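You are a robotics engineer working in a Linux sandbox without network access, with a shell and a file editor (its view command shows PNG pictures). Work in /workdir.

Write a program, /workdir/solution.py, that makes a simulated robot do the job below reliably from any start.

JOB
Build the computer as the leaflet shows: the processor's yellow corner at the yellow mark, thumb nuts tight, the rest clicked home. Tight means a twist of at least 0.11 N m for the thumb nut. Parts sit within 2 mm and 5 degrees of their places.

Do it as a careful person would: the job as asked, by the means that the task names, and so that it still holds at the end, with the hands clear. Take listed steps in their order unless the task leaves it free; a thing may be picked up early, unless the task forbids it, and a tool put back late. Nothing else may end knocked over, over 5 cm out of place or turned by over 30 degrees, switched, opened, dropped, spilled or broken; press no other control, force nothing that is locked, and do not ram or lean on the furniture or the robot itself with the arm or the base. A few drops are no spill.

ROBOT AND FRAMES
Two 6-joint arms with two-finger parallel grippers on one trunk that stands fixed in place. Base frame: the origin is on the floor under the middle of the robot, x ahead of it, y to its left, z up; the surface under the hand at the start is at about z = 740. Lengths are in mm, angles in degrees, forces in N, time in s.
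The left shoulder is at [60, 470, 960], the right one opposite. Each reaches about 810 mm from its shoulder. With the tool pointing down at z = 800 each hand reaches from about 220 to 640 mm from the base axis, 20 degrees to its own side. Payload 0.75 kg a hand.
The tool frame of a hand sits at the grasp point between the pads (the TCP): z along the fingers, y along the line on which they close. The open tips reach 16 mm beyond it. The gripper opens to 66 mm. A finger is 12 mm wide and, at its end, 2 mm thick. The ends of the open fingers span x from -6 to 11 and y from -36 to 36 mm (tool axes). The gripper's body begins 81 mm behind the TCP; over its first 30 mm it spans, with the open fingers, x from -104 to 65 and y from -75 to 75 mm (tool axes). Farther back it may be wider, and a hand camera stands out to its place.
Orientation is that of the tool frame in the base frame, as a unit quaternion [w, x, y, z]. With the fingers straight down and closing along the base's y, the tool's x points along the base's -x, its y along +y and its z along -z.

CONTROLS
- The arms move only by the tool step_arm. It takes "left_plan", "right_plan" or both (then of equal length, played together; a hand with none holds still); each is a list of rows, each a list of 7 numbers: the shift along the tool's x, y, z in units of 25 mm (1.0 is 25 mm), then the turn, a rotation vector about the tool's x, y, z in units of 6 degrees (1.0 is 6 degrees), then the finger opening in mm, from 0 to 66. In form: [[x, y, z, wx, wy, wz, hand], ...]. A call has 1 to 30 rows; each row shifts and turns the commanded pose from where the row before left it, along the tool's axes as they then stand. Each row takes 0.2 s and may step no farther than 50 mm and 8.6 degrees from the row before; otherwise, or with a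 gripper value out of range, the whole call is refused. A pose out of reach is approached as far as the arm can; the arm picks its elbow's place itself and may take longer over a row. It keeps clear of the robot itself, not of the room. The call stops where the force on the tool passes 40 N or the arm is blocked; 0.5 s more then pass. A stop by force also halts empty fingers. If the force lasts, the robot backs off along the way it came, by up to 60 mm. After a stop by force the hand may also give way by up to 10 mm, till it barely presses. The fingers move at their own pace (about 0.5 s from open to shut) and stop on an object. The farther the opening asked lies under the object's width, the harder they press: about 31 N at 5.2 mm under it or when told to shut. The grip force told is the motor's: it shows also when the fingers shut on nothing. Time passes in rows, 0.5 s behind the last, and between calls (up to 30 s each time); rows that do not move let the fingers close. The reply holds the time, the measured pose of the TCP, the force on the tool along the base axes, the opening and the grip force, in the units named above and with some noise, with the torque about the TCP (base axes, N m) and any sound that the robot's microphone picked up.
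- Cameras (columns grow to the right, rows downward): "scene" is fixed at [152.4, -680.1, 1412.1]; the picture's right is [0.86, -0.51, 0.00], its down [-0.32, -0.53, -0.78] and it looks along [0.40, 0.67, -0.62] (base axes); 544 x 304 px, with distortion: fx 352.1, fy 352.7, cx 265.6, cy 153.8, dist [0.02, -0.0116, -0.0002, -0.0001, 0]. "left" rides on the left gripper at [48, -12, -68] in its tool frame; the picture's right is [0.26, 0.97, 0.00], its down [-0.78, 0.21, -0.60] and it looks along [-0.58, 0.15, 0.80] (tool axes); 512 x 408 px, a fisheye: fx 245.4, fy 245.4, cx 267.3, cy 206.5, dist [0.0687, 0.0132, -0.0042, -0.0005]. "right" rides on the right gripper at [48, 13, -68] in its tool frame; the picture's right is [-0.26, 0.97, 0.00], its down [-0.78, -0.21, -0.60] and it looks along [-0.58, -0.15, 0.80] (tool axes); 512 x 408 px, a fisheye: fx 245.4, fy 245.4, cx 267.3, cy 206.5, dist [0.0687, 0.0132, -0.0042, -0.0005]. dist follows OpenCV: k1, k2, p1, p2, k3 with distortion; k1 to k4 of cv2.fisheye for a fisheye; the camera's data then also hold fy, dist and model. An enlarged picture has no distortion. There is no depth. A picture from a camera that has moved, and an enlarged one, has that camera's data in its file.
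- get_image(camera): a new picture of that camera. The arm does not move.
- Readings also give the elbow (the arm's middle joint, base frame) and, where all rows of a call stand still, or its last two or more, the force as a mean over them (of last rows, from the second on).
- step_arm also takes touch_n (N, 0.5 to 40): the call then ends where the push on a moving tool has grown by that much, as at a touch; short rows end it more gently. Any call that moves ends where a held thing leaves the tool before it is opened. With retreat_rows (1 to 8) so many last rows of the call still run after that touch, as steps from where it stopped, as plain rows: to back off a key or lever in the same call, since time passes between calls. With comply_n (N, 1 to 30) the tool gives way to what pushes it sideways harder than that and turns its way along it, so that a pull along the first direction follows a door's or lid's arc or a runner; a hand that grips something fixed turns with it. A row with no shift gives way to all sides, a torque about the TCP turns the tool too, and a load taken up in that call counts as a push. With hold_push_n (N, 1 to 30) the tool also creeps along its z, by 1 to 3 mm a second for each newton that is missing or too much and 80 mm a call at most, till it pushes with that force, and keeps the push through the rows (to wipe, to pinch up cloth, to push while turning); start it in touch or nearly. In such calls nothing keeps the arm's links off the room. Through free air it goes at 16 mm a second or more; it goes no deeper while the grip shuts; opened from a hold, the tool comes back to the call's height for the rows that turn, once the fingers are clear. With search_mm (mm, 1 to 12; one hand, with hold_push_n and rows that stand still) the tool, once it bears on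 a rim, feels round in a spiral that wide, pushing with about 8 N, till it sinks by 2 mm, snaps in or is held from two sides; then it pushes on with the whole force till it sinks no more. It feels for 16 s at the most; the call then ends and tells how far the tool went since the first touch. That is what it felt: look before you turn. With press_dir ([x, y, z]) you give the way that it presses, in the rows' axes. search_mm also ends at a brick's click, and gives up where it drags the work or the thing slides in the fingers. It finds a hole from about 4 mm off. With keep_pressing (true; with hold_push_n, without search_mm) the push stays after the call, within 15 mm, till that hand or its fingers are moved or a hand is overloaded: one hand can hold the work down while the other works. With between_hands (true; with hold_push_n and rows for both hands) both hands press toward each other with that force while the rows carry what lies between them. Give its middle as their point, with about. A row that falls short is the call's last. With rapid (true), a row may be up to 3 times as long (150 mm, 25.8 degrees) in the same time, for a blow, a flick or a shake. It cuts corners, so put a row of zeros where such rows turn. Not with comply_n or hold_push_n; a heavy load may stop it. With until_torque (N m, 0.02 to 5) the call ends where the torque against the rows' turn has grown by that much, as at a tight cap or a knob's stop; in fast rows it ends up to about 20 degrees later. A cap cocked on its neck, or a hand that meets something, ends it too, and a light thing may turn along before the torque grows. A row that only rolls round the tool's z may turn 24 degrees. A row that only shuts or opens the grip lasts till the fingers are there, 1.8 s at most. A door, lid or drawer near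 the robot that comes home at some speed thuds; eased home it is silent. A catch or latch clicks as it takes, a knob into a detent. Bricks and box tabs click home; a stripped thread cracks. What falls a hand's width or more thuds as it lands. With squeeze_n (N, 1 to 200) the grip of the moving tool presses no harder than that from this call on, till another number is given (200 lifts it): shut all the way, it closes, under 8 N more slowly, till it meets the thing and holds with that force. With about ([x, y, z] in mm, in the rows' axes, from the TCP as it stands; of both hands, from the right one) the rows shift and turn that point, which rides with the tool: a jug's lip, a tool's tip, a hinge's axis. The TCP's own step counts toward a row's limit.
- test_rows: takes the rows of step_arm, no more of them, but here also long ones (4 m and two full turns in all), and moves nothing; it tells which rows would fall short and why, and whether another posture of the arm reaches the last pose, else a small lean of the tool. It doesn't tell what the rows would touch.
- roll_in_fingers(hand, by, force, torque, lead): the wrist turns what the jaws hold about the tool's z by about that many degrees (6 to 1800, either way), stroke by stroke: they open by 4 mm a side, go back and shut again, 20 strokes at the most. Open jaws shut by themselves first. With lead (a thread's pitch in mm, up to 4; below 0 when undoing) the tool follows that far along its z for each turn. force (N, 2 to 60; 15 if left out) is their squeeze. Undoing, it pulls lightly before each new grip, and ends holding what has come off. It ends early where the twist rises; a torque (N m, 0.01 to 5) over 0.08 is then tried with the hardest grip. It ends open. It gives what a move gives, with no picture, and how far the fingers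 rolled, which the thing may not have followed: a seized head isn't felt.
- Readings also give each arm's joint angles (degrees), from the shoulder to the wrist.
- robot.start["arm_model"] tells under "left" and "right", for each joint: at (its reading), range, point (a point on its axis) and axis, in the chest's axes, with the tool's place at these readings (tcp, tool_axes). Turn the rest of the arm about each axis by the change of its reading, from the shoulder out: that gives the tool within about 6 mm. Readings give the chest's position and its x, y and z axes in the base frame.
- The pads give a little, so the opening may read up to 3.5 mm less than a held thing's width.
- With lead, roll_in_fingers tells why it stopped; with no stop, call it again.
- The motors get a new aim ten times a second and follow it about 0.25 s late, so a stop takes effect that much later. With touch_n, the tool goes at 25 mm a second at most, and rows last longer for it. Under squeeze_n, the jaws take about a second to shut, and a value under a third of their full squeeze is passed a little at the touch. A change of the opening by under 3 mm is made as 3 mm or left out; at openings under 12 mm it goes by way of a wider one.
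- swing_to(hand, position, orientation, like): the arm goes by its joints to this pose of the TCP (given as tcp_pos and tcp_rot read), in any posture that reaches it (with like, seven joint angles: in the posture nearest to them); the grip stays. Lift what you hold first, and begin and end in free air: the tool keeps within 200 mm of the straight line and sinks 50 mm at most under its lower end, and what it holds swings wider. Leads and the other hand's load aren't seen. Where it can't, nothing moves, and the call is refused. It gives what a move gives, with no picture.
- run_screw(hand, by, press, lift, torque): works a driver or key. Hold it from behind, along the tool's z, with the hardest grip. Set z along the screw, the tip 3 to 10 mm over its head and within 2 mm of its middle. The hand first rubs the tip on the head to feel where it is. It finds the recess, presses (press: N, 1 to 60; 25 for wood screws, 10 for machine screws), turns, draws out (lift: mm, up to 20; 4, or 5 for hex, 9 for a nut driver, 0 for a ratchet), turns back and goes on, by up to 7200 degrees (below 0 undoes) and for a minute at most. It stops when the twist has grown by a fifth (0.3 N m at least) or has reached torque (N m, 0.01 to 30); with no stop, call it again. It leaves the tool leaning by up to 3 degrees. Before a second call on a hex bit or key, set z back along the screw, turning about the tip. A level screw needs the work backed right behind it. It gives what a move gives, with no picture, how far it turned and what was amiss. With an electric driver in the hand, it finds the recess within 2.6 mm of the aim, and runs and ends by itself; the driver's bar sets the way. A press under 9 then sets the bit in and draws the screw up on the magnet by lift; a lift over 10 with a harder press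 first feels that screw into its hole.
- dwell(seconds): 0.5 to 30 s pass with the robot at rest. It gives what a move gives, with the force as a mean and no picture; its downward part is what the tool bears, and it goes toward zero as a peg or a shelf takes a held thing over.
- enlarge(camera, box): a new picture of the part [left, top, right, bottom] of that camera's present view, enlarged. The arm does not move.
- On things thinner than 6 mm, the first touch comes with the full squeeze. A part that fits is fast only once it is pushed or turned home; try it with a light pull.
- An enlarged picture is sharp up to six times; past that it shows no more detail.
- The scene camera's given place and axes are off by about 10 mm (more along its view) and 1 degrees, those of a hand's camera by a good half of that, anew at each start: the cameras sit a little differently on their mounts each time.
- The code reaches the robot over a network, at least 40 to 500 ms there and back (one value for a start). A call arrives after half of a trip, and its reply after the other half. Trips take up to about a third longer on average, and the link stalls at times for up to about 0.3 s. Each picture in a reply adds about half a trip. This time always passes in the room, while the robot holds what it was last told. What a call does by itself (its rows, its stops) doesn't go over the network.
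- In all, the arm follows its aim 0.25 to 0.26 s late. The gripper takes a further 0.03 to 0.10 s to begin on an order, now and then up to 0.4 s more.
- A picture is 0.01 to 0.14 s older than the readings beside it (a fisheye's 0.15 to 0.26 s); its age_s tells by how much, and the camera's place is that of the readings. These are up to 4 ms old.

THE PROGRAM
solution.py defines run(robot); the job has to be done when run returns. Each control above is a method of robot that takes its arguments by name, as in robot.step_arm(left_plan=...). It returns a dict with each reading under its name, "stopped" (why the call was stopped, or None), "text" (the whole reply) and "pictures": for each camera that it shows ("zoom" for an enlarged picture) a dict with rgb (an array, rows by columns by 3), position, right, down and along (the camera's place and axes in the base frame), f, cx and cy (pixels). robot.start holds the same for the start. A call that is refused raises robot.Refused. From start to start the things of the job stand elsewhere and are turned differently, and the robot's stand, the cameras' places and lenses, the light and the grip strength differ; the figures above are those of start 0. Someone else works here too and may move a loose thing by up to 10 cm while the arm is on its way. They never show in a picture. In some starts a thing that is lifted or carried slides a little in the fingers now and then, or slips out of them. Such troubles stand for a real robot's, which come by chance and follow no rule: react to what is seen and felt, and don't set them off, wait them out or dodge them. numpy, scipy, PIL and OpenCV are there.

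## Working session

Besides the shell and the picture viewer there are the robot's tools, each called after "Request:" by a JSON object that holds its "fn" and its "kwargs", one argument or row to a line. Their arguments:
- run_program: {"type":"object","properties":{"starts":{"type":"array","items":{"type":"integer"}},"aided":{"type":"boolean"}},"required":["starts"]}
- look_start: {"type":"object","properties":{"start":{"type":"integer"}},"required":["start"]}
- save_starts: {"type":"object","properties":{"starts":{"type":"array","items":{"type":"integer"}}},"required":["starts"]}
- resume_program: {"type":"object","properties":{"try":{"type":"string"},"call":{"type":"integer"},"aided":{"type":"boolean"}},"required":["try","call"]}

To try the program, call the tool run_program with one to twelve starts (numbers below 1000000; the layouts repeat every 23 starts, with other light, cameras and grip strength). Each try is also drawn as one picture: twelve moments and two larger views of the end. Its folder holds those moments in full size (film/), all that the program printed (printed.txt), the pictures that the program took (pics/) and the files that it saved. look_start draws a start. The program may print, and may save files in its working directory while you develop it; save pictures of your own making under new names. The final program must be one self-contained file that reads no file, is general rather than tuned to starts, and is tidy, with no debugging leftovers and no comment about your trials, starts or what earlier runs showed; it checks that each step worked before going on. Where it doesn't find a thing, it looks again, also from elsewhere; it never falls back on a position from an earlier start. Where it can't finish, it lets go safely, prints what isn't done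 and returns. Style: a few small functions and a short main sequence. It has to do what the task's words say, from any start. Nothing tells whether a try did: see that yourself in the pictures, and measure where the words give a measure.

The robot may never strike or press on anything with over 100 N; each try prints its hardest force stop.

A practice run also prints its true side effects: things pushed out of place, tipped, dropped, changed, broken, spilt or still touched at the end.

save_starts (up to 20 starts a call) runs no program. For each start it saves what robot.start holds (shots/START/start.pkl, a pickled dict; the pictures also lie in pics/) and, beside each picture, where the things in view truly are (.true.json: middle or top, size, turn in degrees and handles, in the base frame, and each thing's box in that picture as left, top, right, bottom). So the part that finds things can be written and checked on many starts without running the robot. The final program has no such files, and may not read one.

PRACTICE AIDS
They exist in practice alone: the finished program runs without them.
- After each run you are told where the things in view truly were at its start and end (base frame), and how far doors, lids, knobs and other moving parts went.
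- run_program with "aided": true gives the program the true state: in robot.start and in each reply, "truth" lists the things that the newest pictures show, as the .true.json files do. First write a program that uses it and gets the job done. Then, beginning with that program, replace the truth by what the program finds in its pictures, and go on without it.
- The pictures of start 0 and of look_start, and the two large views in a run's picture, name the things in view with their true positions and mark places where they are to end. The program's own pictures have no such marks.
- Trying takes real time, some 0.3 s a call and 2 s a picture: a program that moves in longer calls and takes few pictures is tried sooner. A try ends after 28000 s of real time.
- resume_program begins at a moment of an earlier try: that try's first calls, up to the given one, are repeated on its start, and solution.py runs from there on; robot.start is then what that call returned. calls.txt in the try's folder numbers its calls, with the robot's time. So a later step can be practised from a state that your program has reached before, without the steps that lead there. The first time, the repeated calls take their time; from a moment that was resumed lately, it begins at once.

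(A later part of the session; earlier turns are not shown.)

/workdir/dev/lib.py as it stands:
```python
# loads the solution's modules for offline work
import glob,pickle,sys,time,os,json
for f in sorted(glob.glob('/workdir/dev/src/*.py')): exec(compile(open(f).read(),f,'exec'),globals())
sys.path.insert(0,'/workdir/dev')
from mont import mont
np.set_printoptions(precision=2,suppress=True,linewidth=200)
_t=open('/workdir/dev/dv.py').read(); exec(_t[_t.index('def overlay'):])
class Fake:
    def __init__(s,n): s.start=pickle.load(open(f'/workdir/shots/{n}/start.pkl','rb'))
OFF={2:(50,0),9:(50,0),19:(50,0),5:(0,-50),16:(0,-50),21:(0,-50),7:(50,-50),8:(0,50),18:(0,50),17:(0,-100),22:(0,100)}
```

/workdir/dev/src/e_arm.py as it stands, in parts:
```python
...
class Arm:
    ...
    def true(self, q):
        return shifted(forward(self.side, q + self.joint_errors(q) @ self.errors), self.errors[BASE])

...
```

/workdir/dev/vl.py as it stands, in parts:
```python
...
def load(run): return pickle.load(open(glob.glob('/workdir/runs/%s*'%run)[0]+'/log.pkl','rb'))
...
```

```bash
cd /workdir/runs; grep -v "^\[.*spot\|stops so far: 1$" 041_start48/say.txt | cut -c1-200 | sed -n '123,260p'
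```

```text
[642 814s] haul [-14.4   53.05  -0.41   0.3   -0.11   5.61] [-0.91  3.3   0.  ] [-2.9 -7.4  0.6] 15.6
[643 816s] haul [-14.37  52.83  -0.53   0.31  -0.17   5.63] [-1.23  4.4   0.  ] [-2.7 -8.4 -0.5] 15.6
[644 817s] haul [-14.36  52.69  -0.64   0.31  -0.15   5.61] [-1.56  5.5   0.  ] [-3.1 -9.4  0.3] 15.6
[645 818s] haul [-14.43  52.56  -0.57   0.26   0.02   5.64] [-1.9   6.61  0.  ] [ -2.2 -10.2   2.6] 15.6
[646 819s] haul [-14.44  52.32  -0.79   0.25   0.08   5.63] [-2.25  7.69  0.  ] [  0.7 -10.5   0.9] 15.6
[647 820s] haul [-14.21  51.89  -0.84   0.29  -0.27   5.43] [-2.58  8.75  0.  ] [  0.3 -14.4  -1.3] 15.6
[648 821s] haul [-3.72 28.81 -1.   -0.44  0.08  3.1 ] [-1.56  6.83  0.  ] [ 6.8 -6.5 -2.6] 15.6
[649 822s] haul [-6.35 25.02 -1.11  0.   -0.13  2.58] [-1.71  7.56  0.  ] [ -4.2 -14.4   0.2] 15.6
[650 824s] haul [-6.86 22.93 -1.28  0.03 -0.25  2.34] [-2.03  8.43  0.  ] [  1.  -13.4  -2. ] 15.6
[651 825s] haul [-7.07 22.4  -1.36  0.   -0.18  2.25] [-2.44  9.47  0.  ] [  2.6 -12.5   0.2] 15.6
[652 826s] haul [-4.71 15.83 -1.66 -0.1   0.17  1.54] [-2.57  9.69  0.  ] [ 4.  -9.2 -1.9] 15.6
[653 827s] haul [-1.94  7.32 -1.41 -0.37 -0.03  0.79] [-2.57  9.69  0.  ] [  4.  -11.   -3.2] 15.6
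[654 828s] haul [-0.79  0.91 -1.57 -0.14  0.04  0.04] [-2.67  9.8   0.  ] [  4.7 -13.7  -1.5] 15.6
[662 844s] build 0.84 [ 2.84  0.78  0.    0.   -0.01 -0.83] [-24.1   41.25  -0.     0.    -0.01   5.23]
[664 847s] build 0.82 [-0.25  0.2   0.    0.   -0.   -0.03] [-24.35  41.47  -0.     0.    -0.01   5.21]
[669 865s] study 0.79 [-165.11  -61.56    8.13] [-0.08 -0.99  0.1 ] -94.62
[674 874s] study 0.79 [-165.11  -61.7     7.89] [-0.08 -0.99  0.1 ] -94.64
[674 874s] INSTALL thumb nut right 1.29 [-10.06   0.    39.91 155.88  -0.    90.  ] 60.0 21.305600512795934
[678 884s] build 0.84 [ 0.38 -1.23  0.    0.   -0.   -0.  ] [-23.97  40.25  -0.     0.    -0.01   5.21]
[687 899s] pick look 0.78 [ 0.    0.46  0.34  0.33  0.16 -0.07]
[691 904s] pick look 0.77 [-0.08 -0.24  0.38 -0.   -0.05 -0.19]
[692 908s] at grasp True [-0.17  0.2   0.56 -0.03  0.04  0.17]
[693 909s] gripped 16.4 [ 1.05  2.22  0.76  0.44 -0.59  0.46] [ 0.  -0.3  2.2]
[697 912s] lifted True 16.4 [-0.22 -0.04 -1.55  0.43 -0.03 -0.01] [ 0.7  0.5 -1.4]
[707 930s] sight True [ 1.44 -1.1  21.8  -0.07 -0.74  0.13] [-0.35 -0.06 -1.24  0.05  0.55  0.03]
[708 933s]  settled True [ 0.46 -0.01  1.45  0.   -0.27 -0.16]
[714 937s] sight True [ 0.83 -0.43 10.37 -0.16 -0.11  0.  ] [-0.46 -0.2  -0.78  0.27  0.37  0.08]
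[723 947s] peck 0 [-1.36  1.45 -0.04  0.16  0.13  0.97] [-1.4  0.8  0.6]
[730 953s] sight True [-0.27  0.21  0.12 -0.17  0.14  1.17] [-0.62 -0.14 -0.7   0.39  0.14  0.03]
[739 964s] DONE thumb nut True False [-0.23  0.19  0.02 -0.18  0.05 -0.  ]
[739 964s] strokes right 161 15.0
[753 999s] 154 [ 0.81 -0.89  1.03] [ 1.   -1.52  2.65] [ 0.02 -0.08  0.06] [ 0.6  0.1 -0.7] 16.4
[757 1013s] 308 [ 0.72  0.55 -2.29] [ 0.24 -2.1  -0.05] [-0.12  0.17  0.03] [-1.7 -0.3  4. ] 16.4
[763 1030s] 462 [-0.72 -1.17  0.19] [ 1.18 -1.72 -1.33] [-0.01  0.08  0.08] [-3.3 -3.5  0.6] 16.4
[765 1042s] 616 [-2.3  -1.59 -7.32] [ 0.38 -1.83 -7.3 ] [0.08 0.01 0.08] [-4.1 -5.3  4.3] 16.4
[767 1054s] 770 [ 0.92  0.52 -3.38] [ 0.85 -1.66 -3.48] [-0.06  0.13  0.03] [-5.2 -5.   2.9] 16.4
[769 1066s] 924 [-0.65 -0.57 -2.2 ] [ 0.51 -1.7  -2.59] [ 0.02 -0.06  0.01] [-5.7 -6.3  3.6] 16.4
[771 1078s] 1078 [-0.54 -1.22 -1.86] [ 0.04 -1.47 -2.37] [ 0.06 -0.08  0.08] [-4.9 -5.4  2.4] 16.4
[773 1091s] 1232 [-0.3  -1.51 -0.83] [ 0.17 -1.18 -1.27] [0.04 0.03 0.04] [-2.6 -3.6  1.2] 16.4
[775 1103s] 1386 [-0.89 -0.13 -0.94] [ 1.01 -2.19 -1.54] [-0.07  0.16 -0.04] [-1.6 -0.1  7.4] 16.4
[777 1115s] 1540 [-0.7   0.13 -0.44] [ 1.15 -1.8  -0.75] [-0.14  0.03  0.04] [-2.6 -3.1  2.2] 16.4
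[779 1127s] 1694 [ 0.17 -0.41  1.35] [ 0.55 -1.59  0.88] [ 0.12 -0.09  0.06] [-1.2 -2.2  0.4] 16.4
[781 1139s] 1848 [ 0.51 -0.48  0.22] [ 0.29 -1.28 -0.73] [-0.1   0.08  0.05] [-3.7 -3.9  1.5] 16.4
[783 1151s] 2002 [-0.24 -0.49  0.93] [ 0.7  -1.26  1.29] [ 0.12 -0.08  0.04] [-2.3 -1.8 -1. ] 16.4
[785 1163s] 2156 [-0.54  0.64  0.51] [ 1.54 -1.97 -0.25] [-0.03  0.11  0.06] [-3.9 -4.8  1.9] 16.4
[787 1175s] 2310 [-0.76 -0.13  0.39] [-1.01 -0.36 -0.22] [ 0.02 -0.03  0.17] [-3.2 -4.4  0.1] 16.4
[789 1187s] 2464 [1.83 0.36 0.24] [-1.79  0.33 -0.23] [ 0.09 -0.05  0.14] [-2.9 -4.1  3.5] 16.4
[797 1194s] screwed True True (np.float64(0.4173405183990091), np.float64(0.1022398699340954), np.float64(0.07995474861372759))
[797 1194s] STEP 1 True wall 876 cpu 127
[798 1197s] checkpoint s1
[803 1206s] study 0.89 [-187.61  160.44    2.35] [-0.61 -0.79 -0.11] 52.32
[811 1222s] study 0.64 [-190.19  159.31    4.89] [-0.6  -0.79 -0.13] 52.61
[811 1222s] INSTALL thumb nut left 0.8 [ -9.46   0.    41.83 163.14  -0.    76.07] 50.0 16.741555384916552
[815 1230s] build 0.76 [-2.33 -0.6  -0.   -0.    0.   -0.06] [-26.3   39.7   -0.     0.    -0.01   5.15]
[823 1241s] pick look 0.61 [ 0.76  1.2  -1.46 -0.12  0.26 -0.15]
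[827 1246s] pick look 0.59 [ 0.99  1.61 -1.48  0.02  0.05 -0.19]
[829 1251s] at grasp True [ 0.27  0.31 -0.02 -0.29 -0.42  0.57]
[830 1252s] gripped 16.4 [ 0.25  0.28 -0.31 -0.34 -0.4   0.52] [ 0.6 -2.1  1.9]
[834 1255s] lifted True 16.4 [-0.93 -0.11  0.91  0.03 -4.61 -0.04] [ 0.6 -2.3 -0.8]
[844 1273s] sight True [ 4.71 -2.   16.7  -0.16 -4.69 -0.48] [-1.64  0.28  4.    0.46 -0.09 -0.08]
[848 1279s]  settled True [ 0.31  0.53  1.13  0.18 -0.19  0.51]
[854 1283s] sight True [ 0.48  0.27 10.08  0.16 -0.3  -0.23] [-1.7   0.21  4.15  0.52  0.01  0.05]
[864 1294s] peck 0 [ 0.67  0.7   0.47  0.04 -0.5   0.08] [-1.4  1.3  1.6]
[871 1300s] sight True [-0.06  0.86 -1.44 -0.12  0.1   0.07] [-1.61  0.17  3.8   0.67 -0.34  0.05]
[880 1310s] DONE thumb nut True False [-0.14  0.56 -0.6  -0.1   0.04 -0.  ]
[880 1310s] strokes left 112 45.0
[892 1339s] 105 [-0.01 -1.97  2.19] [-0.78 -1.48 -0.54] [ 0.07 -0.15  0.03] [-6.2  2.8  1.8] 16.4
[900 1358s] 210 [1.12 0.54 1.3 ] [-0.52 -1.23 -0.63] [-0.1  -0.16  0.  ] [-6.5  2.1  2.5] 16.4
[908 1378s] 315 [0.6  0.92 2.15] [-0.01 -2.91  1.4 ] [-0.12  0.1   0.  ] [-6.1  2.2  1.1] 16.4
[912 1393s] 420 [ 1.25  0.75 -0.47] [-0.2  -1.55 -0.27] [-0.08 -0.15  0.02] [-5.5  3.3  1.5] 16.4
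[914 1406s] 525 [ 1.43  1.12 -1.02] [-0.16 -2.92 -1.49] [-0.02 -0.1   0.02] [-6.3  2.3  2.7] 16.4
[916 1419s] 630 [ 0.18 -0.65  0.21] [-0.43 -1.63 -0.57] [0.05 0.01 0.06] [-5.9  3.   2.3] 16.4
[918 1431s] 735 [-0.68 -0.13 -2.07] [-0.32 -0.8  -2.4 ] [ 0.02 -0.08  0.09] [-9.7  3.9  4.4] 16.4
[920 1444s] 840 [ 0.23  0.   -0.03] [ 0.16 -1.98 -0.59] [ 0.   -0.04  0.05] [-7.8  3.9  2.2] 16.4
[922 1457s] 945 [-0.35 -0.1   0.14] [ 0.11 -1.53 -0.38] [-0.03 -0.17  0.06] [-6.3  2.   0.2] 16.4
[924 1470s] 1050 [ 0.24 -0.85 -1.18] [ 0.58 -1.31 -1.92] [ 0.   -0.15  0.06] [-8.4  3.6  2.4] 16.4
[926 1482s] 1155 [ 0.37 -2.1   0.96] [ 0.65 -0.54  0.43] [-0.01 -0.14 -0.01] [-9.7  5.4  2.1] 16.4
[928 1494s] 1260 [-0.77 -0.93 -2.14] [ 1.75  0.61 -2.12] [0.07 0.06 0.04] [-11.5   4.3   5.4] 16.4
[930 1506s] 1365 [-0.58 -0.14 -1.67] [ 1.54  1.39 -2.05] [0.04 0.06 0.04] [-9.1  3.7  4.3] 16.4
[932 1518s] 1470 [ 0.42 -0.13 -1.83] [ 1.41 -0.42 -1.7 ] [ 0.   -0.04  0.02] [-11.    4.8   4.6] 16.4
[934 1531s] 1575 [-0.55 -0.05  0.78] [ 3.21  1.18 -0.03] [ 0.03 -0.07  0.1 ] [-10.    3.7   3.5] 16.4
[936 1543s] 1680 [-0.14 -0.69 -1.1 ] [ 3.57  1.43 -0.93] [0.12 0.12 0.07] [-13.7   5.6   5.8] 16.4
[938 1555s] 1785 [-0.48  0.39  1.51] [3.62 1.09 1.17] [0.1  0.   0.07] [-13.6   5.6   5.5] 16.4
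[940 1567s] 1890 [ 0.44 -1.2   0.92] [4.01 1.54 0.12] [0.07 0.13 0.04] [-12.5   4.7   6.3] 16.4
[942 1579s] 1995 [0.39 0.93 0.82] [4.22 1.93 0.72] [-0.04  0.    0.09] [-14.1   4.7   5.6] 16.0
[944 1591s] 2100 [-0.29 -0.32  1.46] [3.56 1.91 1.08] [-0.02  0.09  0.12] [-14.5   5.2   4.3] 16.4
[946 1603s] 2205 [ 0.36 -0.58  0.53] [ 1.86  4.72 -0.24] [-0.05 -0.07  0.22] [-2.3 -0.9  1.4] 16.0
[948 1616s] 2310 [-0.26  1.04  0.23] [0.7  2.48 0.16] [ 0.02 -0.08  0.06] [-6.   0.7  2.6] 16.0
[950 1628s] 2415 [ 1.21 -0.56  1.66] [0.4  2.19 0.89] [-0.06  0.01  0.04] [-3.5  0.2  0.5] 16.4
[952 1640s] 2520 [ 0.18 -1.37  0.87] [0.71 2.5  0.26] [-0.06  0.03  0.1 ] [-5.3 -0.3  1.9] 16.4
[954 1652s] 2625 [ 0.49 -1.43  3.01] [0.26 1.03 1.92] [-0.06  0.11  0.1 ] [-3.   0.5 -0.6] 16.4
[956 1664s] 2730 [0.96 0.02 1.4 ] [0.67 1.38 0.59] [-0.05  0.01  0.16] [-3.4  0.8  0.1] 16.4
[964 1672s] screwed True True (np.float64(0.6858456201619186), np.float64(-0.05087148522472518), np.float64(0.6339857983962077))
[964 1672s] STEP 2 True wall 1180 cpu 144
[965 1675s] checkpoint s2
[970 1689s] end
```

```bash
cd /workdir/runs; grep -v "^\[.*spot\|stops so far: 1$\|haul" 041_start51/say.txt | cut -c1-200 | sed -n '9,120p'
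```

```text
[33 56s] found 0.25 [-185.09  166.29    3.83] [-0.98  0.09 -0.19]
[33 56s] found 0.35 [-164.84 -372.64    8.73] [-0.14 -0.07  0.99]
[33 56s] found 0.37 [ -56.01 -216.64   12.81] [0.   0.01 1.  ]
[33 56s] INSTALL motherboard left 0.37 [  5.24  88.1   22.52 175.73  -0.    38.96] 25.0 8.68830496045969
[37 82s] build 0.73 [ 0.06 -1.87  0.    0.    0.   -0.05] [ 0.06 -1.83  0.    0.    0.   -0.05]
[45 92s] pick look 0.81 [-0.17 -0.01  0.72 -0.09 -0.12 -0.09]
[49 96s] pick look 0.75 [-0.04  0.48  0.52  0.04  0.05 -0.03]
[50 98s] at grasp True [ 0.23 -0.61  0.59  0.06  0.15 -0.22]
[51 99s] gripped 23.8 [ 0.51 -0.07  0.53  0.09  0.09 -0.02] [-4.2  1.   3.6]
[55 103s] lifted True 23.8 [ 0.68 -0.03  0.71 -0.01 -0.03 -0.04] [ 1.  -0.3 -5.3]
[64 116s] sight True [-0.45  0.78 25.69 -0.09  0.95  0.01] [-0.22 -0.63  0.3  -0.05 -1.11  0.03]
[65 119s]  settled True [ 0.79 -0.02  0.23  0.15 -0.06  0.13]
[71 122s] sight True [ 0.93 -0.08 15.96  0.16 -0.04  0.13] [-0.48 -0.57  0.35 -0.07 -1.1   0.03]
[78 128s] peck 0 [ 1.76 -1.64 10.45 -0.05 -0.3   0.22] [-2.4  2.3 -0.7]
[83 133s] peck 1 [ 0.87 -0.95 10.42 -0.44 -0.61  0.15] [ 2.5 -2.3 -0.1]
[90 140s] peck 2 [ 1.83 -1.54 10.58 -0.96 -0.9   0.25] [ 3.3 -3.4 -1.7]
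[99 148s] peck 3 [ 1.06 -1.27 10.32 -0.51 -0.6   0.16] [ 3.3 -4.1  1.7]
[107 154s] sight True [ 0.67  0.14 17.1  -0.27  0.29 -0.03] [-0.63 -0.94 -0.02  0.04 -1.24  0.16]
[113 159s] peck 4 [ 0.73 -0.63 11.06 -1.09 -0.91 -0.17] [ 3.3 -4.5 -0.8]
[119 165s] peck 5 [ 2.32 -1.24 10.68 -0.63 -0.58 -0.07] [ 3.2 -1.7  2.4]
[129 174s] peck 6 [-0.33 -1.32 10.95 -1.65 -1.61 -0.7 ] [ 2.5 -4.1  1.1]
[136 181s] peck 7 [ 2.16  0.01 10.11 -0.34 -0.79 -0.65] [0.2 2.  5.6]
[144 186s] sight True [-1.58  0.74 12.44  0.55 -0.56 -0.75] [-0.62 -0.92 -0.11 -0.21 -0.61  0.72]
[148 191s]  settled False [ 0.3  -1.18  0.67 -0.2  -0.47 -0.04]
[154 194s] sight True [ 0.79 -0.96 17.11 -0.36 -0.6   0.17] [-0.46 -0.94 -0.13 -0.07 -0.5   0.54]
[158 198s]  settled False [-0.35  0.03 -1.56 -0.    0.24 -0.07]
[164 201s] sight True [-0.39  0.11 14.17  0.16  0.35 -0.14] [-0.55 -0.88 -0.09 -0.21 -0.6   0.63]
[169 206s] peck 8 [ 0.89 -1.51 10.81 -0.74 -0.65 -0.38] [ 2.5 -3.8  2.8]
[178 214s] peck 9 [ 0.84 -1.44 10.63 -0.39 -0.13 -0.45] [-1.5  2.2  0.6]
[193 227s] peck 10 [ 1.07 -0.52 10.76 -1.1  -1.09  0.31] [ 2.3 -2.2  0. ]
[202 236s] peck 11 [ 0.99 -1.05 10.61 -0.73 -0.57  0.09] [ 0.2 -1.2  4.4]
[210 241s] sight True [ 0.    0.27 12.82 -0.25 -0.04  0.53] [-0.3  -0.72  0.05  0.03 -0.41  0.23]
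[212 244s]  settled True [ 0.63  0.75 -0.67 -0.08  0.09 -0.16]
[218 246s] sight True [ 0.7   0.89 14.9  -0.04  0.13 -0.15] [-0.38 -0.65  0.13  0.01 -0.41  0.24]
[224 252s] peck 12 [ 2.07 -0.84 10.69 -0.48 -0.33 -0.42] [ 3.2 -3.8  2.3]
[233 260s] peck 13 [ 0.95  0.37 10.92 -1.29 -1.1   0.23] [ 4.1 -4.  -2.6]
[247 272s] peck 14 [ 1.2   0.05  9.14 -0.06  0.35  0.64] [-7.2  7.   3.2]
[256 281s] peck 15 [ 1.8  -1.3   9.54 -1.02 -0.48  0.47] [-15.   10.7   4.8]
[264 286s] sight True [ 2.43 -0.61 12.82  0.55  3.72  1.75] [-0.38 -0.82  4.44 -0.74 -4.35 -1.43]
[266 290s]  settled True [ 0.45 -0.08 -0.93  0.11 -0.08  0.01]
[272 292s] sight True [ 0.66  0.11 14.83  0.22  0.11  0.04] [-0.4  -0.98  4.56 -0.86 -4.56 -1.45]
[281 300s] peck 16 [ 0.75 -0.06 10.93 -0.32 -0.19  0.56] [ 3.3 -4.4 -0.6]
[292 310s] peck 17 [ 0.37 -0.93 10.81 -1.22 -1.09 -0.32] [ 2.3 -3.9 -1.6]
[306 322s] peck 18 [ 2.11 -0.95  8.33 -0.51 -0.97 -0.76] [ 4.  -3.4  1.8]
[317 332s] peck 19 [ 1.71  0.48  9.31 -1.23 -1.52 -0.43] [ 2.  -2.9  1.8]
[325 338s] sight True [-1.13 -1.21 13.92  0.41 -0.5  -0.77] [ 0.22 -1.41  4.04 -1.24 -3.72 -0.53]
[327 341s]  settled True [ 0.29  0.19 -0.57 -0.12  0.22  0.09]
[333 343s] sight True [ 0.53 -0.16 16.15 -0.3   0.1   0.14] [ 0.42 -1.81  3.63 -1.15 -3.63 -0.59]
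[342 352s] peck 20 [ 0.26 -0.53 10.71 -1.25 -1.08 -0.21] [ 2.7 -3.3 -0.6]
[350 359s] peck 21 [ 0.8  -1.49 10.34 -0.25 -0.45 -0.4 ] [ 1.6 -0.6  0.2]
[363 370s] peck 22 [ 2.73  0.04 10.45 -1.13 -1.54  0.72] [ 2.2 -1.9 -0.1]
[373 380s] peck 23 [ 0.66 -0.03 10.17  0.03 -0.23  0.12] [-1.6  2.5 -1.6]
[375 382s] TROUBLE the motherboard does not go into its place
[405 420s] study 0.82 [ 49.67 289.13  27.32] [-0.  0.  1.] -0.01
[410 429s] study 0.73 [ 49.97 289.5   26.93] [0. 0. 1.] -0.05
[410 429s] INSTALL motherboard left 0.38 [  5.24  88.1   22.52 175.73  -0.    38.96] 25.0 8.543293961957957
[414 435s] build 0.74 [ 0.2  -0.    0.    0.    0.   -0.13] [ 0.26 -1.73  0.    0.    0.   -0.18]
[422 443s] pick look 0.82 [-0.05  0.29  0.54  0.24 -0.17 -0.03]
[426 448s] pick look 0.75 [-0.17  0.45  0.34  0.01  0.03  0.  ]
[427 450s] at grasp True [ 0.07  0.02  0.09 -0.01 -0.21 -0.16]
[428 451s] gripped 23.8 [-0.06  0.12 -0.04  0.02 -0.18 -0.16] [0.7 0.9 2.5]
[432 454s] lifted True 23.8 [ 0.48 -0.04  0.18 -0.03 -0.26 -0.16] [ 0.5 -0.4 -4.6]
[441 468s] sight True [-1.16 -0.09 25.93 -0.9  -0.11 -0.4 ] [ 0.11 -1.45 -1.18  0.79 -0.3   0.22]
[444 472s]  settled True [-0.09 -0.38 -0.12 -0.01 -0.05  0.22]
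[450 475s] sight True [-0.33 -0.09 15.17  0.29  0.12  0.17] [-0.08 -1.18 -0.98  0.62 -0.39  0.35]
[459 483s] peck 0 [ 0.1  -0.05 10.46 -0.15 -0.29  0.1 ] [ 4.  -3.8 -0.2]
[466 490s] peck 1 [ 0.8  -1.1  10.73 -0.75 -0.7   0.18] [ 3.2 -3.2 -0.6]
[474 497s] peck 2 [ 0.84 -1.24 10.53  0.11  0.12  0.03] [ 2.7 -2.7 -1.7]
[482 505s] peck 3 [ 1.22 -0.44 10.62 -0.78 -0.98 -0.01] [ 2.6 -3.1  1.1]
[490 510s] sight True [ 0.02  0.24 15.53 -0.05  0.13  0.08] [-0.11 -1.24 -1.03  0.67 -0.64  0.12]
[497 517s] peck 4 [ 1.37 -0.65 10.87 -0.3  -0.06  0.33] [-4.   3.8 -0.7]
[510 528s] peck 5 [ 2.04  0.28 10.01 -0.74 -1.45 -0.19] [-5.   5.1  1.3]
[520 537s] peck 6 [ 0.58 -0.52 10.94  0.34  0.35  0.16] [ 2.6 -2.8 -1.8]
[529 546s] peck 7 [ 1.37 -0.97 10.94 -0.97 -1.02  0.33] [-3.1  3.5 -1.2]
[537 551s] sight True [ 0.43 -0.76 17.41 -0.06 -0.01 -0.11] [ 0.   -1.11 -0.91  0.54 -0.86  0.39]
[542 556s] peck 8 [ 1.33 -1.55 10.6  -0.33 -0.18  0.18] [ 2.  -0.5  2.5]
[548 562s] peck 9 [ 0.33 -1.25 10.76 -1.25 -0.96 -0.02] [-0.5  1.5 -1.5]
[555 569s] peck 10 [ 1.77 -0.84 10.45 -0.47 -0.63 -0.53] [-0.5  2.3  1.9]
[568 580s] peck 11 [ 1.24 -1.33 11.24 -1.44 -0.92  0.06] [ 2.8 -2.2 -0.1]
[576 585s] sight True [-1.68 -0.51 14.55  0.63  0.06 -0.25] [-0.13 -1.18 -1.01  0.09 -0.88  0.52]
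[580 590s]  settled False [-0.7   0.26 -0.97  0.02  0.13 -0.65]
[586 593s] sight True [ 0.09 -0.45 15.97 -0.09 -0.   -0.62] [ 0.21 -0.7  -0.56 -0.02 -0.91  0.53]
[588 596s]  settled True [ 0.08  0.95 -0.07  0.07  0.23 -0.11]
[594 598s] sight True [ 1.    1.27 16.25  0.02  0.13 -0.08] [ 0.11 -0.81 -0.7  -0.04 -0.88  0.51]
[597 602s]  settled True [-0.78  0.08 -0.68  0.03  0.14 -0.09]
[603 604s] sight True [-0.06  0.71 15.36  0.06  0.12 -0.13] [ 0.23 -0.75 -0.61 -0.05 -0.9   0.48]
[610 611s] peck 12 [ 0.42 -1.22 11.3  -0.65 -0.66 -0.37] [ 1.7 -1.5  0.6]
[620 620s] peck 13 [ 2.28 -0.19  9.67 -0.27 -1.36  0.14] [2.7 0.6 4.5]
[632 631s] peck 14 [ 2.23 -0.26  9.98 -0.67 -1.37 -0.03] [ 2.  -1.6  0.6]
[636 635s] peck 15 [-0.23  1.45  0.32  0.32  0.31 -0.01] [-1.8  3.1 -2. ]
[643 639s] sight True [-0.22  1.08  0.89  0.15  0.27 -0.21] [ 0.21 -0.54 -0.57  0.05 -0.88  0.6 ]
[652 649s] DONE motherboard True False [-0.11  0.82  0.77  0.18  0.12 -0.28]
[652 649s] STEP 0 True wall 559 cpu 72
[653 651s] checkpoint s0
[653 651s] DRAG 28.05 6.97 1.14 [ 0. 36.  0.] 12.0 1 [ 125.   -126.     25.83]
[666 674s] at grasp True [ 0.85  0.    0.87  0.48 -0.67  0.57]
[667 675s] gripped 15.8 [ 0.82  1.43  1.09  0.49 -1.04  0.43] [ 3.4  4.3 -0.2]
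[693 711s] build 0.81 [ 1.32  1.77  0.05  0.01 -0.01 -0.35] [ 2.3  30.14  0.04  0.01 -0.01 11.14]
[695 713s] build 0.82 [ 0.04  0.03  0.    0.   -0.   -0.  ] [ 2.35 30.17  0.04  0.02 -0.01 11.13]
[695 713s] INSTALL thumb nut right 0.02 [ -2.7    0.72  45.5  178.46 -23.49   0.  ] 0.0 18.92585198160024
[699 729s] build 0.68 [-0.1  -0.22  0.01 -0.    0.   -0.07] [ 2.23 30.    0.05  0.01 -0.01 11.06]
[707 737s] pick look 0.74 [ 0.14  0.09  0.05 -0.37 -0.57 -3.89]
[711 741s] pick look 0.74 [ 0.02 -0.   -0.24  0.02 -0.01 -0.45]
[712 743s] at grasp True [ 0.18 -0.62 -0.32 -0.2  -0.05 -0.3 ]
[713 744s] gripped 16.5 [-0.04 -0.91 -0.52 -0.28 -0.02 -0.28] [ 0.1 -0.4  3. ]
[717 748s] lifted True 16.5 [ 0.59 -0.3  -0.8  -1.2   0.27  0.06] [-0.3  0.7 -0.8]
[726 755s] sight True [ 0.94 -2.49 18.75  0.   -0.36 -0.09] [ 0.82 -0.52 -0.11 -1.23  0.29 -0.01]
[728 758s]  settled True [-0.51 -0.2  -0.52 -0.28 -0.05 -0.12]
[734 761s] sight True [-0.13  0.33  8.91 -0.27  0.18 -0.19] [ 0.64 -0.5  -0.3  -1.17 -0.06  0.04]
[744 770s] peck 0 [-0.75  1.14 -0.17  0.28  0.07  0.26] [-2.2 -1.6  3.2]
[751 774s] sight True [-0.32  0.34  0.04 -0.29 -0.28  0.3 ] [ 0.64 -0.49 -0.64 -0.47  0.22 -0.  ]
[760 784s] DONE thumb nut True False [-0.33  0.21 -0.03 -0.35 -0.38 -0.  ]
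```

```bash
cd /workdir/runs; grep -H "DONE" */say.txt | cut -c1-150 | sort -k4,5 | head -90; grep -H " build " */say.txt | grep "\[[0-9][0-9] " | cut -c1-150
```

```text
040_start144/say.txt:[346 358s] DONE cooler True False [ 0.31  0.09  0.55  1.36 -1.44 -0.06]
040_start144/say.txt:[409 435s] DONE fan True True [ 0.26  0.24 -0.1  -0.02 -0.04  0.15]
040_start75/say.txt:[313 394s] DONE graphics card True True [-0.01  1.51  0.59  0.4   0.02 -0.1 ]
040_start121/say.txt:[95 138s] DONE motherboard True False [ 0.28  0.92  0.92 -0.11 -0.01 -0.19]
040_start144/say.txt:[155 165s] DONE motherboard True False [-0.87  0.97  0.09  0.01 -0.25 -0.16]
040_start75/say.txt:[171 214s] DONE motherboard True False [ 0.01  0.68  0.56 -0.08 -0.18  0.09]
040_start98/say.txt:[259 257s] DONE motherboard True False [-0.08  1.11 -0.09  0.31 -0.3  -0.48]
041_start47/say.txt:[128 176s] DONE motherboard True False [ 0.25  0.86  0.29  0.12 -0.08 -0.32]
041_start48/say.txt:[603 748s] DONE motherboard True False [-0.42  1.18  0.5  -0.02 -0.06 -0.09]
041_start50/say.txt:[323 321s] DONE motherboard True False [ 0.27  0.45  0.34 -0.07 -0.08 -0.26]
041_start51/say.txt:[652 649s] DONE motherboard True False [-0.11  0.82  0.77  0.18  0.12 -0.28]
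041_start63/say.txt:[342 482s] DONE motherboard True False [ 0.23  0.49 -0.18  0.11 -0.38 -0.25]
041_start76/say.txt:[237 363s] DONE motherboard True False [-0.76  0.81  0.24 -0.06  0.06  0.09]
040_start144/say.txt:[234 246s] DONE processor True False [ 0.21 -0.14 -0.06 -0.12 -0.16  0.55]
040_start75/say.txt:[242 307s] DONE sound card True True [-0.33  0.59 -0.75 -0.04  0.12  0.63]
041_start47/say.txt:[238 317s] DONE thumb nut True False [-0.16  0.01 -0.04 -0.   -0.23  0.  ]
041_start47/say.txt:[401 673s] DONE thumb nut True False [-0.73 -1.21 -8.18 -0.13 -1.05  0.  ]
041_start47/say.txt:[551 895s] DONE thumb nut True False [-0.89 -0.71 -5.9  -0.78 -0.44 -0.  ]
041_start48/say.txt:[739 964s] DONE thumb nut True False [-0.23  0.19  0.02 -0.18  0.05 -0.  ]
041_start48/say.txt:[880 1310s] DONE thumb nut True False [-0.14  0.56 -0.6  -0.1   0.04 -0.  ]
041_start50/say.txt:[448 471s] DONE thumb nut True False [-0.29  0.16 -0.04  0.09 -0.2   0.  ]
041_start50/say.txt:[601 792s] DONE thumb nut True False [-0.35 -0.15 -4.32  0.03 -0.27  0.  ]
041_start50/say.txt:[796 1092s] DONE thumb nut True False [-0.36 -0.03 -4.36  0.28 -0.29  0.  ]
041_start51/say.txt:[760 784s] DONE thumb nut True False [-0.33  0.21 -0.03 -0.35 -0.38 -0.  ]
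041_start51/say.txt:[980 1321s] DONE thumb nut True False [-0.44 -0.12 -4.82  0.17 -0.2  -0.  ]
041_start63/say.txt:[448 663s] DONE thumb nut True False [-0.33 -0.16 -0.36  0.28 -0.16  0.  ]
041_start63/say.txt:[571 1003s] DONE thumb nut True False [-0.18  0.08 -0.29  0.31 -0.26  0.  ]
041_start76/say.txt:[1099 1324s] DONE thumb nut True False [ -2.69  -1.5  -12.89  -0.04  -0.08  -0.  ]
029_start52/say.txt:[27 66s] build 0.6 [ 0.1   0.17  0.01  0.   -0.   -0.05]
029_start52/say.txt:[95 162s] build 0.73 [-0.78  0.53  0.01 -0.01 -0.    0.22]
035_start121/say.txt:[27 64s] build 0.86 [ 0.09 -0.05  0.   -0.   -0.   -0.04]
035_start121/say.txt:[92 141s] build 0.83 [ 0.    0.57 -0.   -0.    0.    0.15]
035_start144/say.txt:[27 54s] build 0.7 [ 0.05  0.5   0.01  0.   -0.    0.06]
035_start52/say.txt:[27 65s] build 0.59 [ 0.21  0.31  0.01  0.   -0.   -0.07]
035_start52/say.txt:[85 160s] build 0.58 [ 0.03 -1.67  0.    0.   -0.    0.22]
035_start75/say.txt:[28 60s] build 0.6 [-0.12  0.09  0.01  0.   -0.    0.14]
035_start98/say.txt:[27 55s] build 0.61 [-0.02  0.15  0.01 -0.   -0.    0.02]
035_start98/say.txt:[89 117s] build 0.72 [-0.39  0.99 -0.03 -0.    0.   -0.03]
040_start121/say.txt:[36 70s] build 0.76 [ 0.3  -2.76  0.01  0.   -0.    0.11]
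040_start144/say.txt:[36 63s] build 0.82 [ 0.31 -2.15  0.01  0.   -0.    0.06]
040_start52/say.txt:[36 77s] build 0.68 [-0.38 -1.49  0.    0.   -0.   -0.29]
040_start75/say.txt:[37 70s] build 0.74 [ 0.33 -1.98  0.01  0.   -0.   -0.09]
040_start98/say.txt:[36 63s] build 0.77 [ 0.36 -2.44  0.01  0.    0.    0.08]
041_start47/say.txt:[36 81s] build 0.71 [ 0.04 -1.96 -0.    0.   -0.   -0.03] [ 0.04 -1.94 -0.    0.   -0.   -0.03]
041_start48/say.txt:[38 97s] build 0.68 [ 0.02 -2.21  0.    0.   -0.    0.09] [ 0.02 -2.28  0.    0.   -0.    0.09]
041_start50/say.txt:[37 82s] build 0.7 [ 0.04 -1.85  0.    0.    0.    0.  ] [ 0.04 -1.85  0.    0.    0.    0.  ]
041_start51/say.txt:[37 82s] build 0.73 [ 0.06 -1.87  0.    0.    0.   -0.05] [ 0.06 -1.83  0.    0.    0.   -0.05]
041_start63/say.txt:[37 102s] build 0.76 [ 0.31 -2.28  0.    0.    0.    0.06] [ 0.31 -2.32  0.    0.    0.    0.06]
041_start76/say.txt:[38 93s] build 0.6 [ 0.06 -1.86  0.    0.   -0.   -0.06] [ 0.06 -1.81  0.    0.   -0.   -0.06]
```

```bash
cd /workdir/dev; cat vl.py vw.py; ls ../runs/041_start51; ls ../shots/5 ../shots/5/pics; python - <<'E'
import json
for t in json.load(open('/workdir/shots/5/pics/000_scene.true.json')) if isinstance(json.load(open('/workdir/shots/5/pics/000_scene.true.json')),list) else json.load(open('/workdir/shots/5/pics/000_scene.true.json')).items(): print(t)
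E
```

```text
# python vw.py run 'indices' cols [scale] [raw]   : overlays of logged looks
exec(open('/workdir/dev/lib.py').read()); exec(open('/workdir/dev/h.py').read())
def load(run): return pickle.load(open(glob.glob('/workdir/runs/%s*'%run)[0]+'/log.pkl','rb'))
def unpack(entry):
    n,label,shots,state=entry; out=[]
    for d,j in shots:
        s=Shot.__new__(Shot); vars(s).update(d); s.slopes={}; s.rgb=cv2.imdecode(j,1); out.append(s)
    sc=set_state(state)
    for s in out: s.hands=sc.hands()
    return sc,out
def face(shot,origin,u,v,ur,vr,ppm,grid=5):
    a=np.arange(*ur,1/ppm); b=np.arange(*vr,1/ppm)[::-1]
    P=origin+a[None,:,None]*u+b[:,None,None]*v
    im=cv2.remap(shot.rgb[:,:,::-1].copy(),shot.project(P).astype(np.float32),None,cv2.INTER_CUBIC)
    im=(255*(im/255.)**.65).astype(np.uint8)
    for x in np.arange(np.ceil(ur[0]/grid)*grid,ur[1],grid):
        c=int(round((x-ur[0])*ppm)); im[::6,min(c,im.shape[1]-1)]=(0,255,255); cv2.putText(im,'%g'%x,(c-8,11),0,.38,(255,255,255),1,cv2.LINE_AA)
    for y in np.arange(np.ceil(vr[0]/grid)*grid,vr[1],grid):
        r=len(b)-1-int(round((y-vr[0])*ppm)); im[r,::6]=(0,255,255); cv2.putText(im,'%g'%y,(0,r+4),0,.38,(255,255,255),1,cv2.LINE_AA)
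    return im
def side(shot,origin,ur,vr,ppm,grid=5):
    d=origin-shot.pose[:3,3]; return face(shot,origin,unit(np.cross(d,Z)),Z,ur,vr,ppm,grid)
# python vw.py run 'indices' cols [scale] [raw]   : overlays of logged looks
exec(open('/workdir/dev/lib.py').read()); exec(open('/workdir/dev/h.py').read())
def load(run): return pickle.load(open(glob.glob('/workdir/runs/%s*'%run)[0]+'/log.pkl','rb'))
def unpack(entry):
    n,label,shots,state=entry; out=[]
    for d,j in shots:
        s=Shot.__new__(Shot); vars(s).update(d); s.slopes={}; s.rgb=cv2.imdecode(j,1); out.append(s)
    return set_state(state),out
if __name__=='__main__':
    L=load(sys.argv[1])
    if len(sys.argv)==2:
        print('; '.join('%d:#%d %s'%(i,e[0],e[1]) for i,e in enumerate(L))); sys.exit()
    ims=[];lab=[]; mode=sys.argv[5] if len(sys.argv)>5 else ''
    for i in eval(sys.argv[2]):
        sc,shots=unpack(L[i])
        for s in shots[-1:] if 'z' in mode else shots[:1] if 'w' in mode else shots:
            k=float(sys.argv[4])*512/max(s.size)
            s0=s.rgb; s.rgb=(255*(s.rgb/255.)**.75).astype(np.uint8)
            if 'r' in mode: im=cv2.resize(s.rgb[:,:,::-1],None,fx=k,fy=k,interpolation=cv2.INTER_CUBIC)
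            else: im=overlay(s,[sc.bench]+[p for p in sc.parts if p.seen]+sc.hands(),[],k,7/k)
            ims.append(im); lab.append('%d #%d %s'%(i,L[i][0],L[i][1]))
    show(mont(ims,int(sys.argv[3]),1,lab))
calls.txt
ck.pkl
film
film.png
log.pkl
pics
printed.txt
say.txt
solution.py
../shots/5:
pics
start.pkl

../shots/5/pics:
000_left.json
000_left.png
000_left.true.json
000_right.json
000_right.png
000_right.true.json
000_scene.json
000_scene.png
000_scene.true.json
('time_s', 0.0)
('things', [{'name': 'green motherboard', 'centre': [550.0, 220.0, 775.0], 'size': [200.0, 200.0, 30.0], 'yaw': -90.0, 'tilt': 0, 'foot_top_z': [760.0, 790.0], 'box': [220, 73, 285, 122]}, {'name': 'processor', 'centre': [385.0, 140.0, 760.0], 'size': [38.0, 38.0, 4.0], 'yaw': -90.0, 'tilt': 0, 'foot_top_z': [758.0, 762.0], 'box': [221, 120, 234, 131]}, {'name': 'copper cooler', 'centre': [385.0, 260.0, 766.0], 'size': [120.0, 55.0, 37.0], 'yaw': -90.0, 'tilt': 0, 'foot_top_z': [748.0, 785.0], 'box': [202, 95, 223, 117]}, {'name': 'thumb nut', 'centre': [316.0, 96.0, 753.0], 'size': [18.0, 18.0, 43.0], 'yaw': 177.0, 'tilt': 100, 'foot_top_z': [740.0, 766.0], 'box': [211, 137, 222, 146]}, {'name': 'thumb nut', 'centre': [380.0, 13.0, 769.0], 'size': [18.0, 18.0, 43.0], 'yaw': -90.0, 'tilt': 0, 'foot_top_z': [748.0, 791.0], 'box': [239, 141, 245, 151]}, {'name': 'thumb nut', 'centre': [380.0, -39.0, 769.0], 'size': [18.0, 18.0, 43.0], 'yaw': -90.0, 'tilt': 0, 'foot_top_z': [748.0, 791.0], 'box': [248, 151, 253, 160]}, {'name': 'thumb nut', 'centre': [380.0, -91.0, 769.0], 'size': [18.0, 18.0, 43.0], 'yaw': -90.0, 'tilt': 0, 'foot_top_z': [748.0, 791.0], 'box': [255, 160, 261, 171]}, {'name': 'cooler fan', 'centre': [380.0, -160.0, 755.0], 'size': [50.0, 50.0, 15.0], 'yaw': -90.0, 'tilt': 0,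 'foot_top_z': [748.0, 763.0], 'box': [259, 173, 271, 186]}, {'name': 'purple heat sink', 'centre': [335.0, -440.0, 755.0], 'size': [72.0, 22.0, 14.0], 'yaw': -43.0, 'tilt': 0, 'foot_top_z': [748.0, 762.0], 'box': [297, 255, 323, 269]}, {'name': 'memory stick', 'centre': [590.0, -265.0, 768.0], 'size': [7.0, 133.0, 36.0], 'yaw': -90.0, 'tilt': 0, 'foot_top_z': [750.0, 786.0], 'box': [321, 162, 353, 186]}, {'name': 'memory stick', 'centre': [590.0, -310.0, 768.0], 'size': [7.0, 133.0, 36.0], 'yaw': -90.0, 'tilt': 0, 'foot_top_z': [750.0, 786.0], 'box': [330, 178, 358, 196]}, {'name': 'graphics card', 'centre': [480.0, -388.0, 787.0], 'size': [163.0, 18.0, 75.0], 'yaw': -90.0, 'tilt': 0, 'foot_top_z': [750.0, 825.0], 'box': [317, 189, 362, 244]}, {'name': 'sound card', 'centre': [415.0, -391.0, 780.0], 'size': [108.0, 18.0, 61.0], 'yaw': -90.0, 'tilt': 0, 'foot_top_z': [750.0, 811.0], 'box': [307, 210, 338, 248]}, {'name': 'teal drive', 'centre': [610.0, -370.0, 798.0], 'size': [7.0, 70.0, 100.0], 'yaw': -90.0, 'tilt': 0, 'foot_top_z': [748.0, 848.0], 'box': [355, 176, 380, 201]}, {'name': 'teal drive', 'centre': [610.0, -430.0, 798.0], 'size': [7.0, 70.0, 100.0], 'yaw': -90.0, 'tilt': 0, 'foot_top_z': [748.0, 848.0], 'box': [368, 190, 395, 216]}, {'name': 'green power button', 'centre': [444.0, -287.0, 761.0], 'size': [24.0, 24.0, 26.0], 'yaw': -3.0, 'tilt': 0, 'foot_top_z': [748.0, 774.0], 'box': [303, 196, 311, 205]}])
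```

```bash
cd /workdir/dev; python vw.py 041_start51 | cut -c1-900; rm -f /workdir/v/a.png; python vw.py 041_start51 '[10,11]' 2 1.7; diff <(sed -n '/^PLATE/,/^LEAF/p' src_bak3/c_kit.py) <(sed -n '/^PLATE/,/^LEAF/p' src/c_kit.py); ls
```

```text
0:#0 begin; 1:#0 begin; 2:#4 survey; 3:#8 survey; 4:#13 survey; 5:#17 survey; 6:#21 survey; 7:#25 survey; 8:#29 survey; 9:#33 survey; 10:#37 build; 11:#40 post; 12:#45 pick; 13:#49 pick; 14:#55 held 0.79; 15:#64 held 0.69; 16:#64 held 0.83; 17:#71 held 0.67; 18:#71 held 0.80; 19:#107 held 0.68; 20:#107 held 0.81; 21:#144 held 0.64; 22:#144 held 0.82; 23:#154 held 0.67; 24:#154 held 0.82; 25:#164 held 0.64; 26:#164 held 0.83; 27:#210 held 0.66; 28:#210 held 0.82; 29:#218 held 0.66; 30:#218 held 0.82; 31:#264 held 0.66; 32:#264 held 0.81; 33:#272 held 0.66; 34:#272 held 0.76; 35:#325 held 0.64; 36:#325 held 0.76; 37:#333 held 0.68; 38:#333 held 0.76; 39:#375 trouble; 40:#383 held 0.65; 41:#405 study; 42:#410 study; 43:#414 build; 44:#417 post; 45:#422 pick; 46:#426 pick; 47:#432 held 0.80; 48:#441 held 0.69; 49:#441 held 0.83; 50:#450 held 0.65; 51:#450 held 0.82; 52:#490 held 0.66; 53:#49
ba.py
base0.py
build.py
dv.py
e1.py
e2.py
e3.py
e4.py
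e5.py
ed.py
geom.py
h.py
he29.pkl
kin.py
kit.py
kit_p.py
kit_p2.py
kit_p3.py
kit_p4.py
lib.py
mont.py
p1.py
p2.py
p3.py
poses29.pkl
poses29_a.pkl
src
src_bak1
src_bak2
src_bak3
t1.py
t10.py
t11.py
t12.py
t13.py
t14.py
t15.py
t16.py
t17.py
t18.py
t19.py
t2.py
t20.py
t21.py
t22.py
t23.py
t24.py
t25.py
t26.py
t27.py
t28.py
t29.py
t3.py
t30.py
t31.py
t32.py
t33.py
t34.py
t35.py
t36.py
t37.py
t38.py
t39.py
t4.py
t40.py
t41.py
t42.py
t43.py
t44.py
t5.py
t6.py
t7.py
t8.py
t9.py
vision.py
vl.py
vw.py
x1.py
x2.py
x3.py
x4.py
x5.py
x6.py
x7.py
x8.py
xc.py
```

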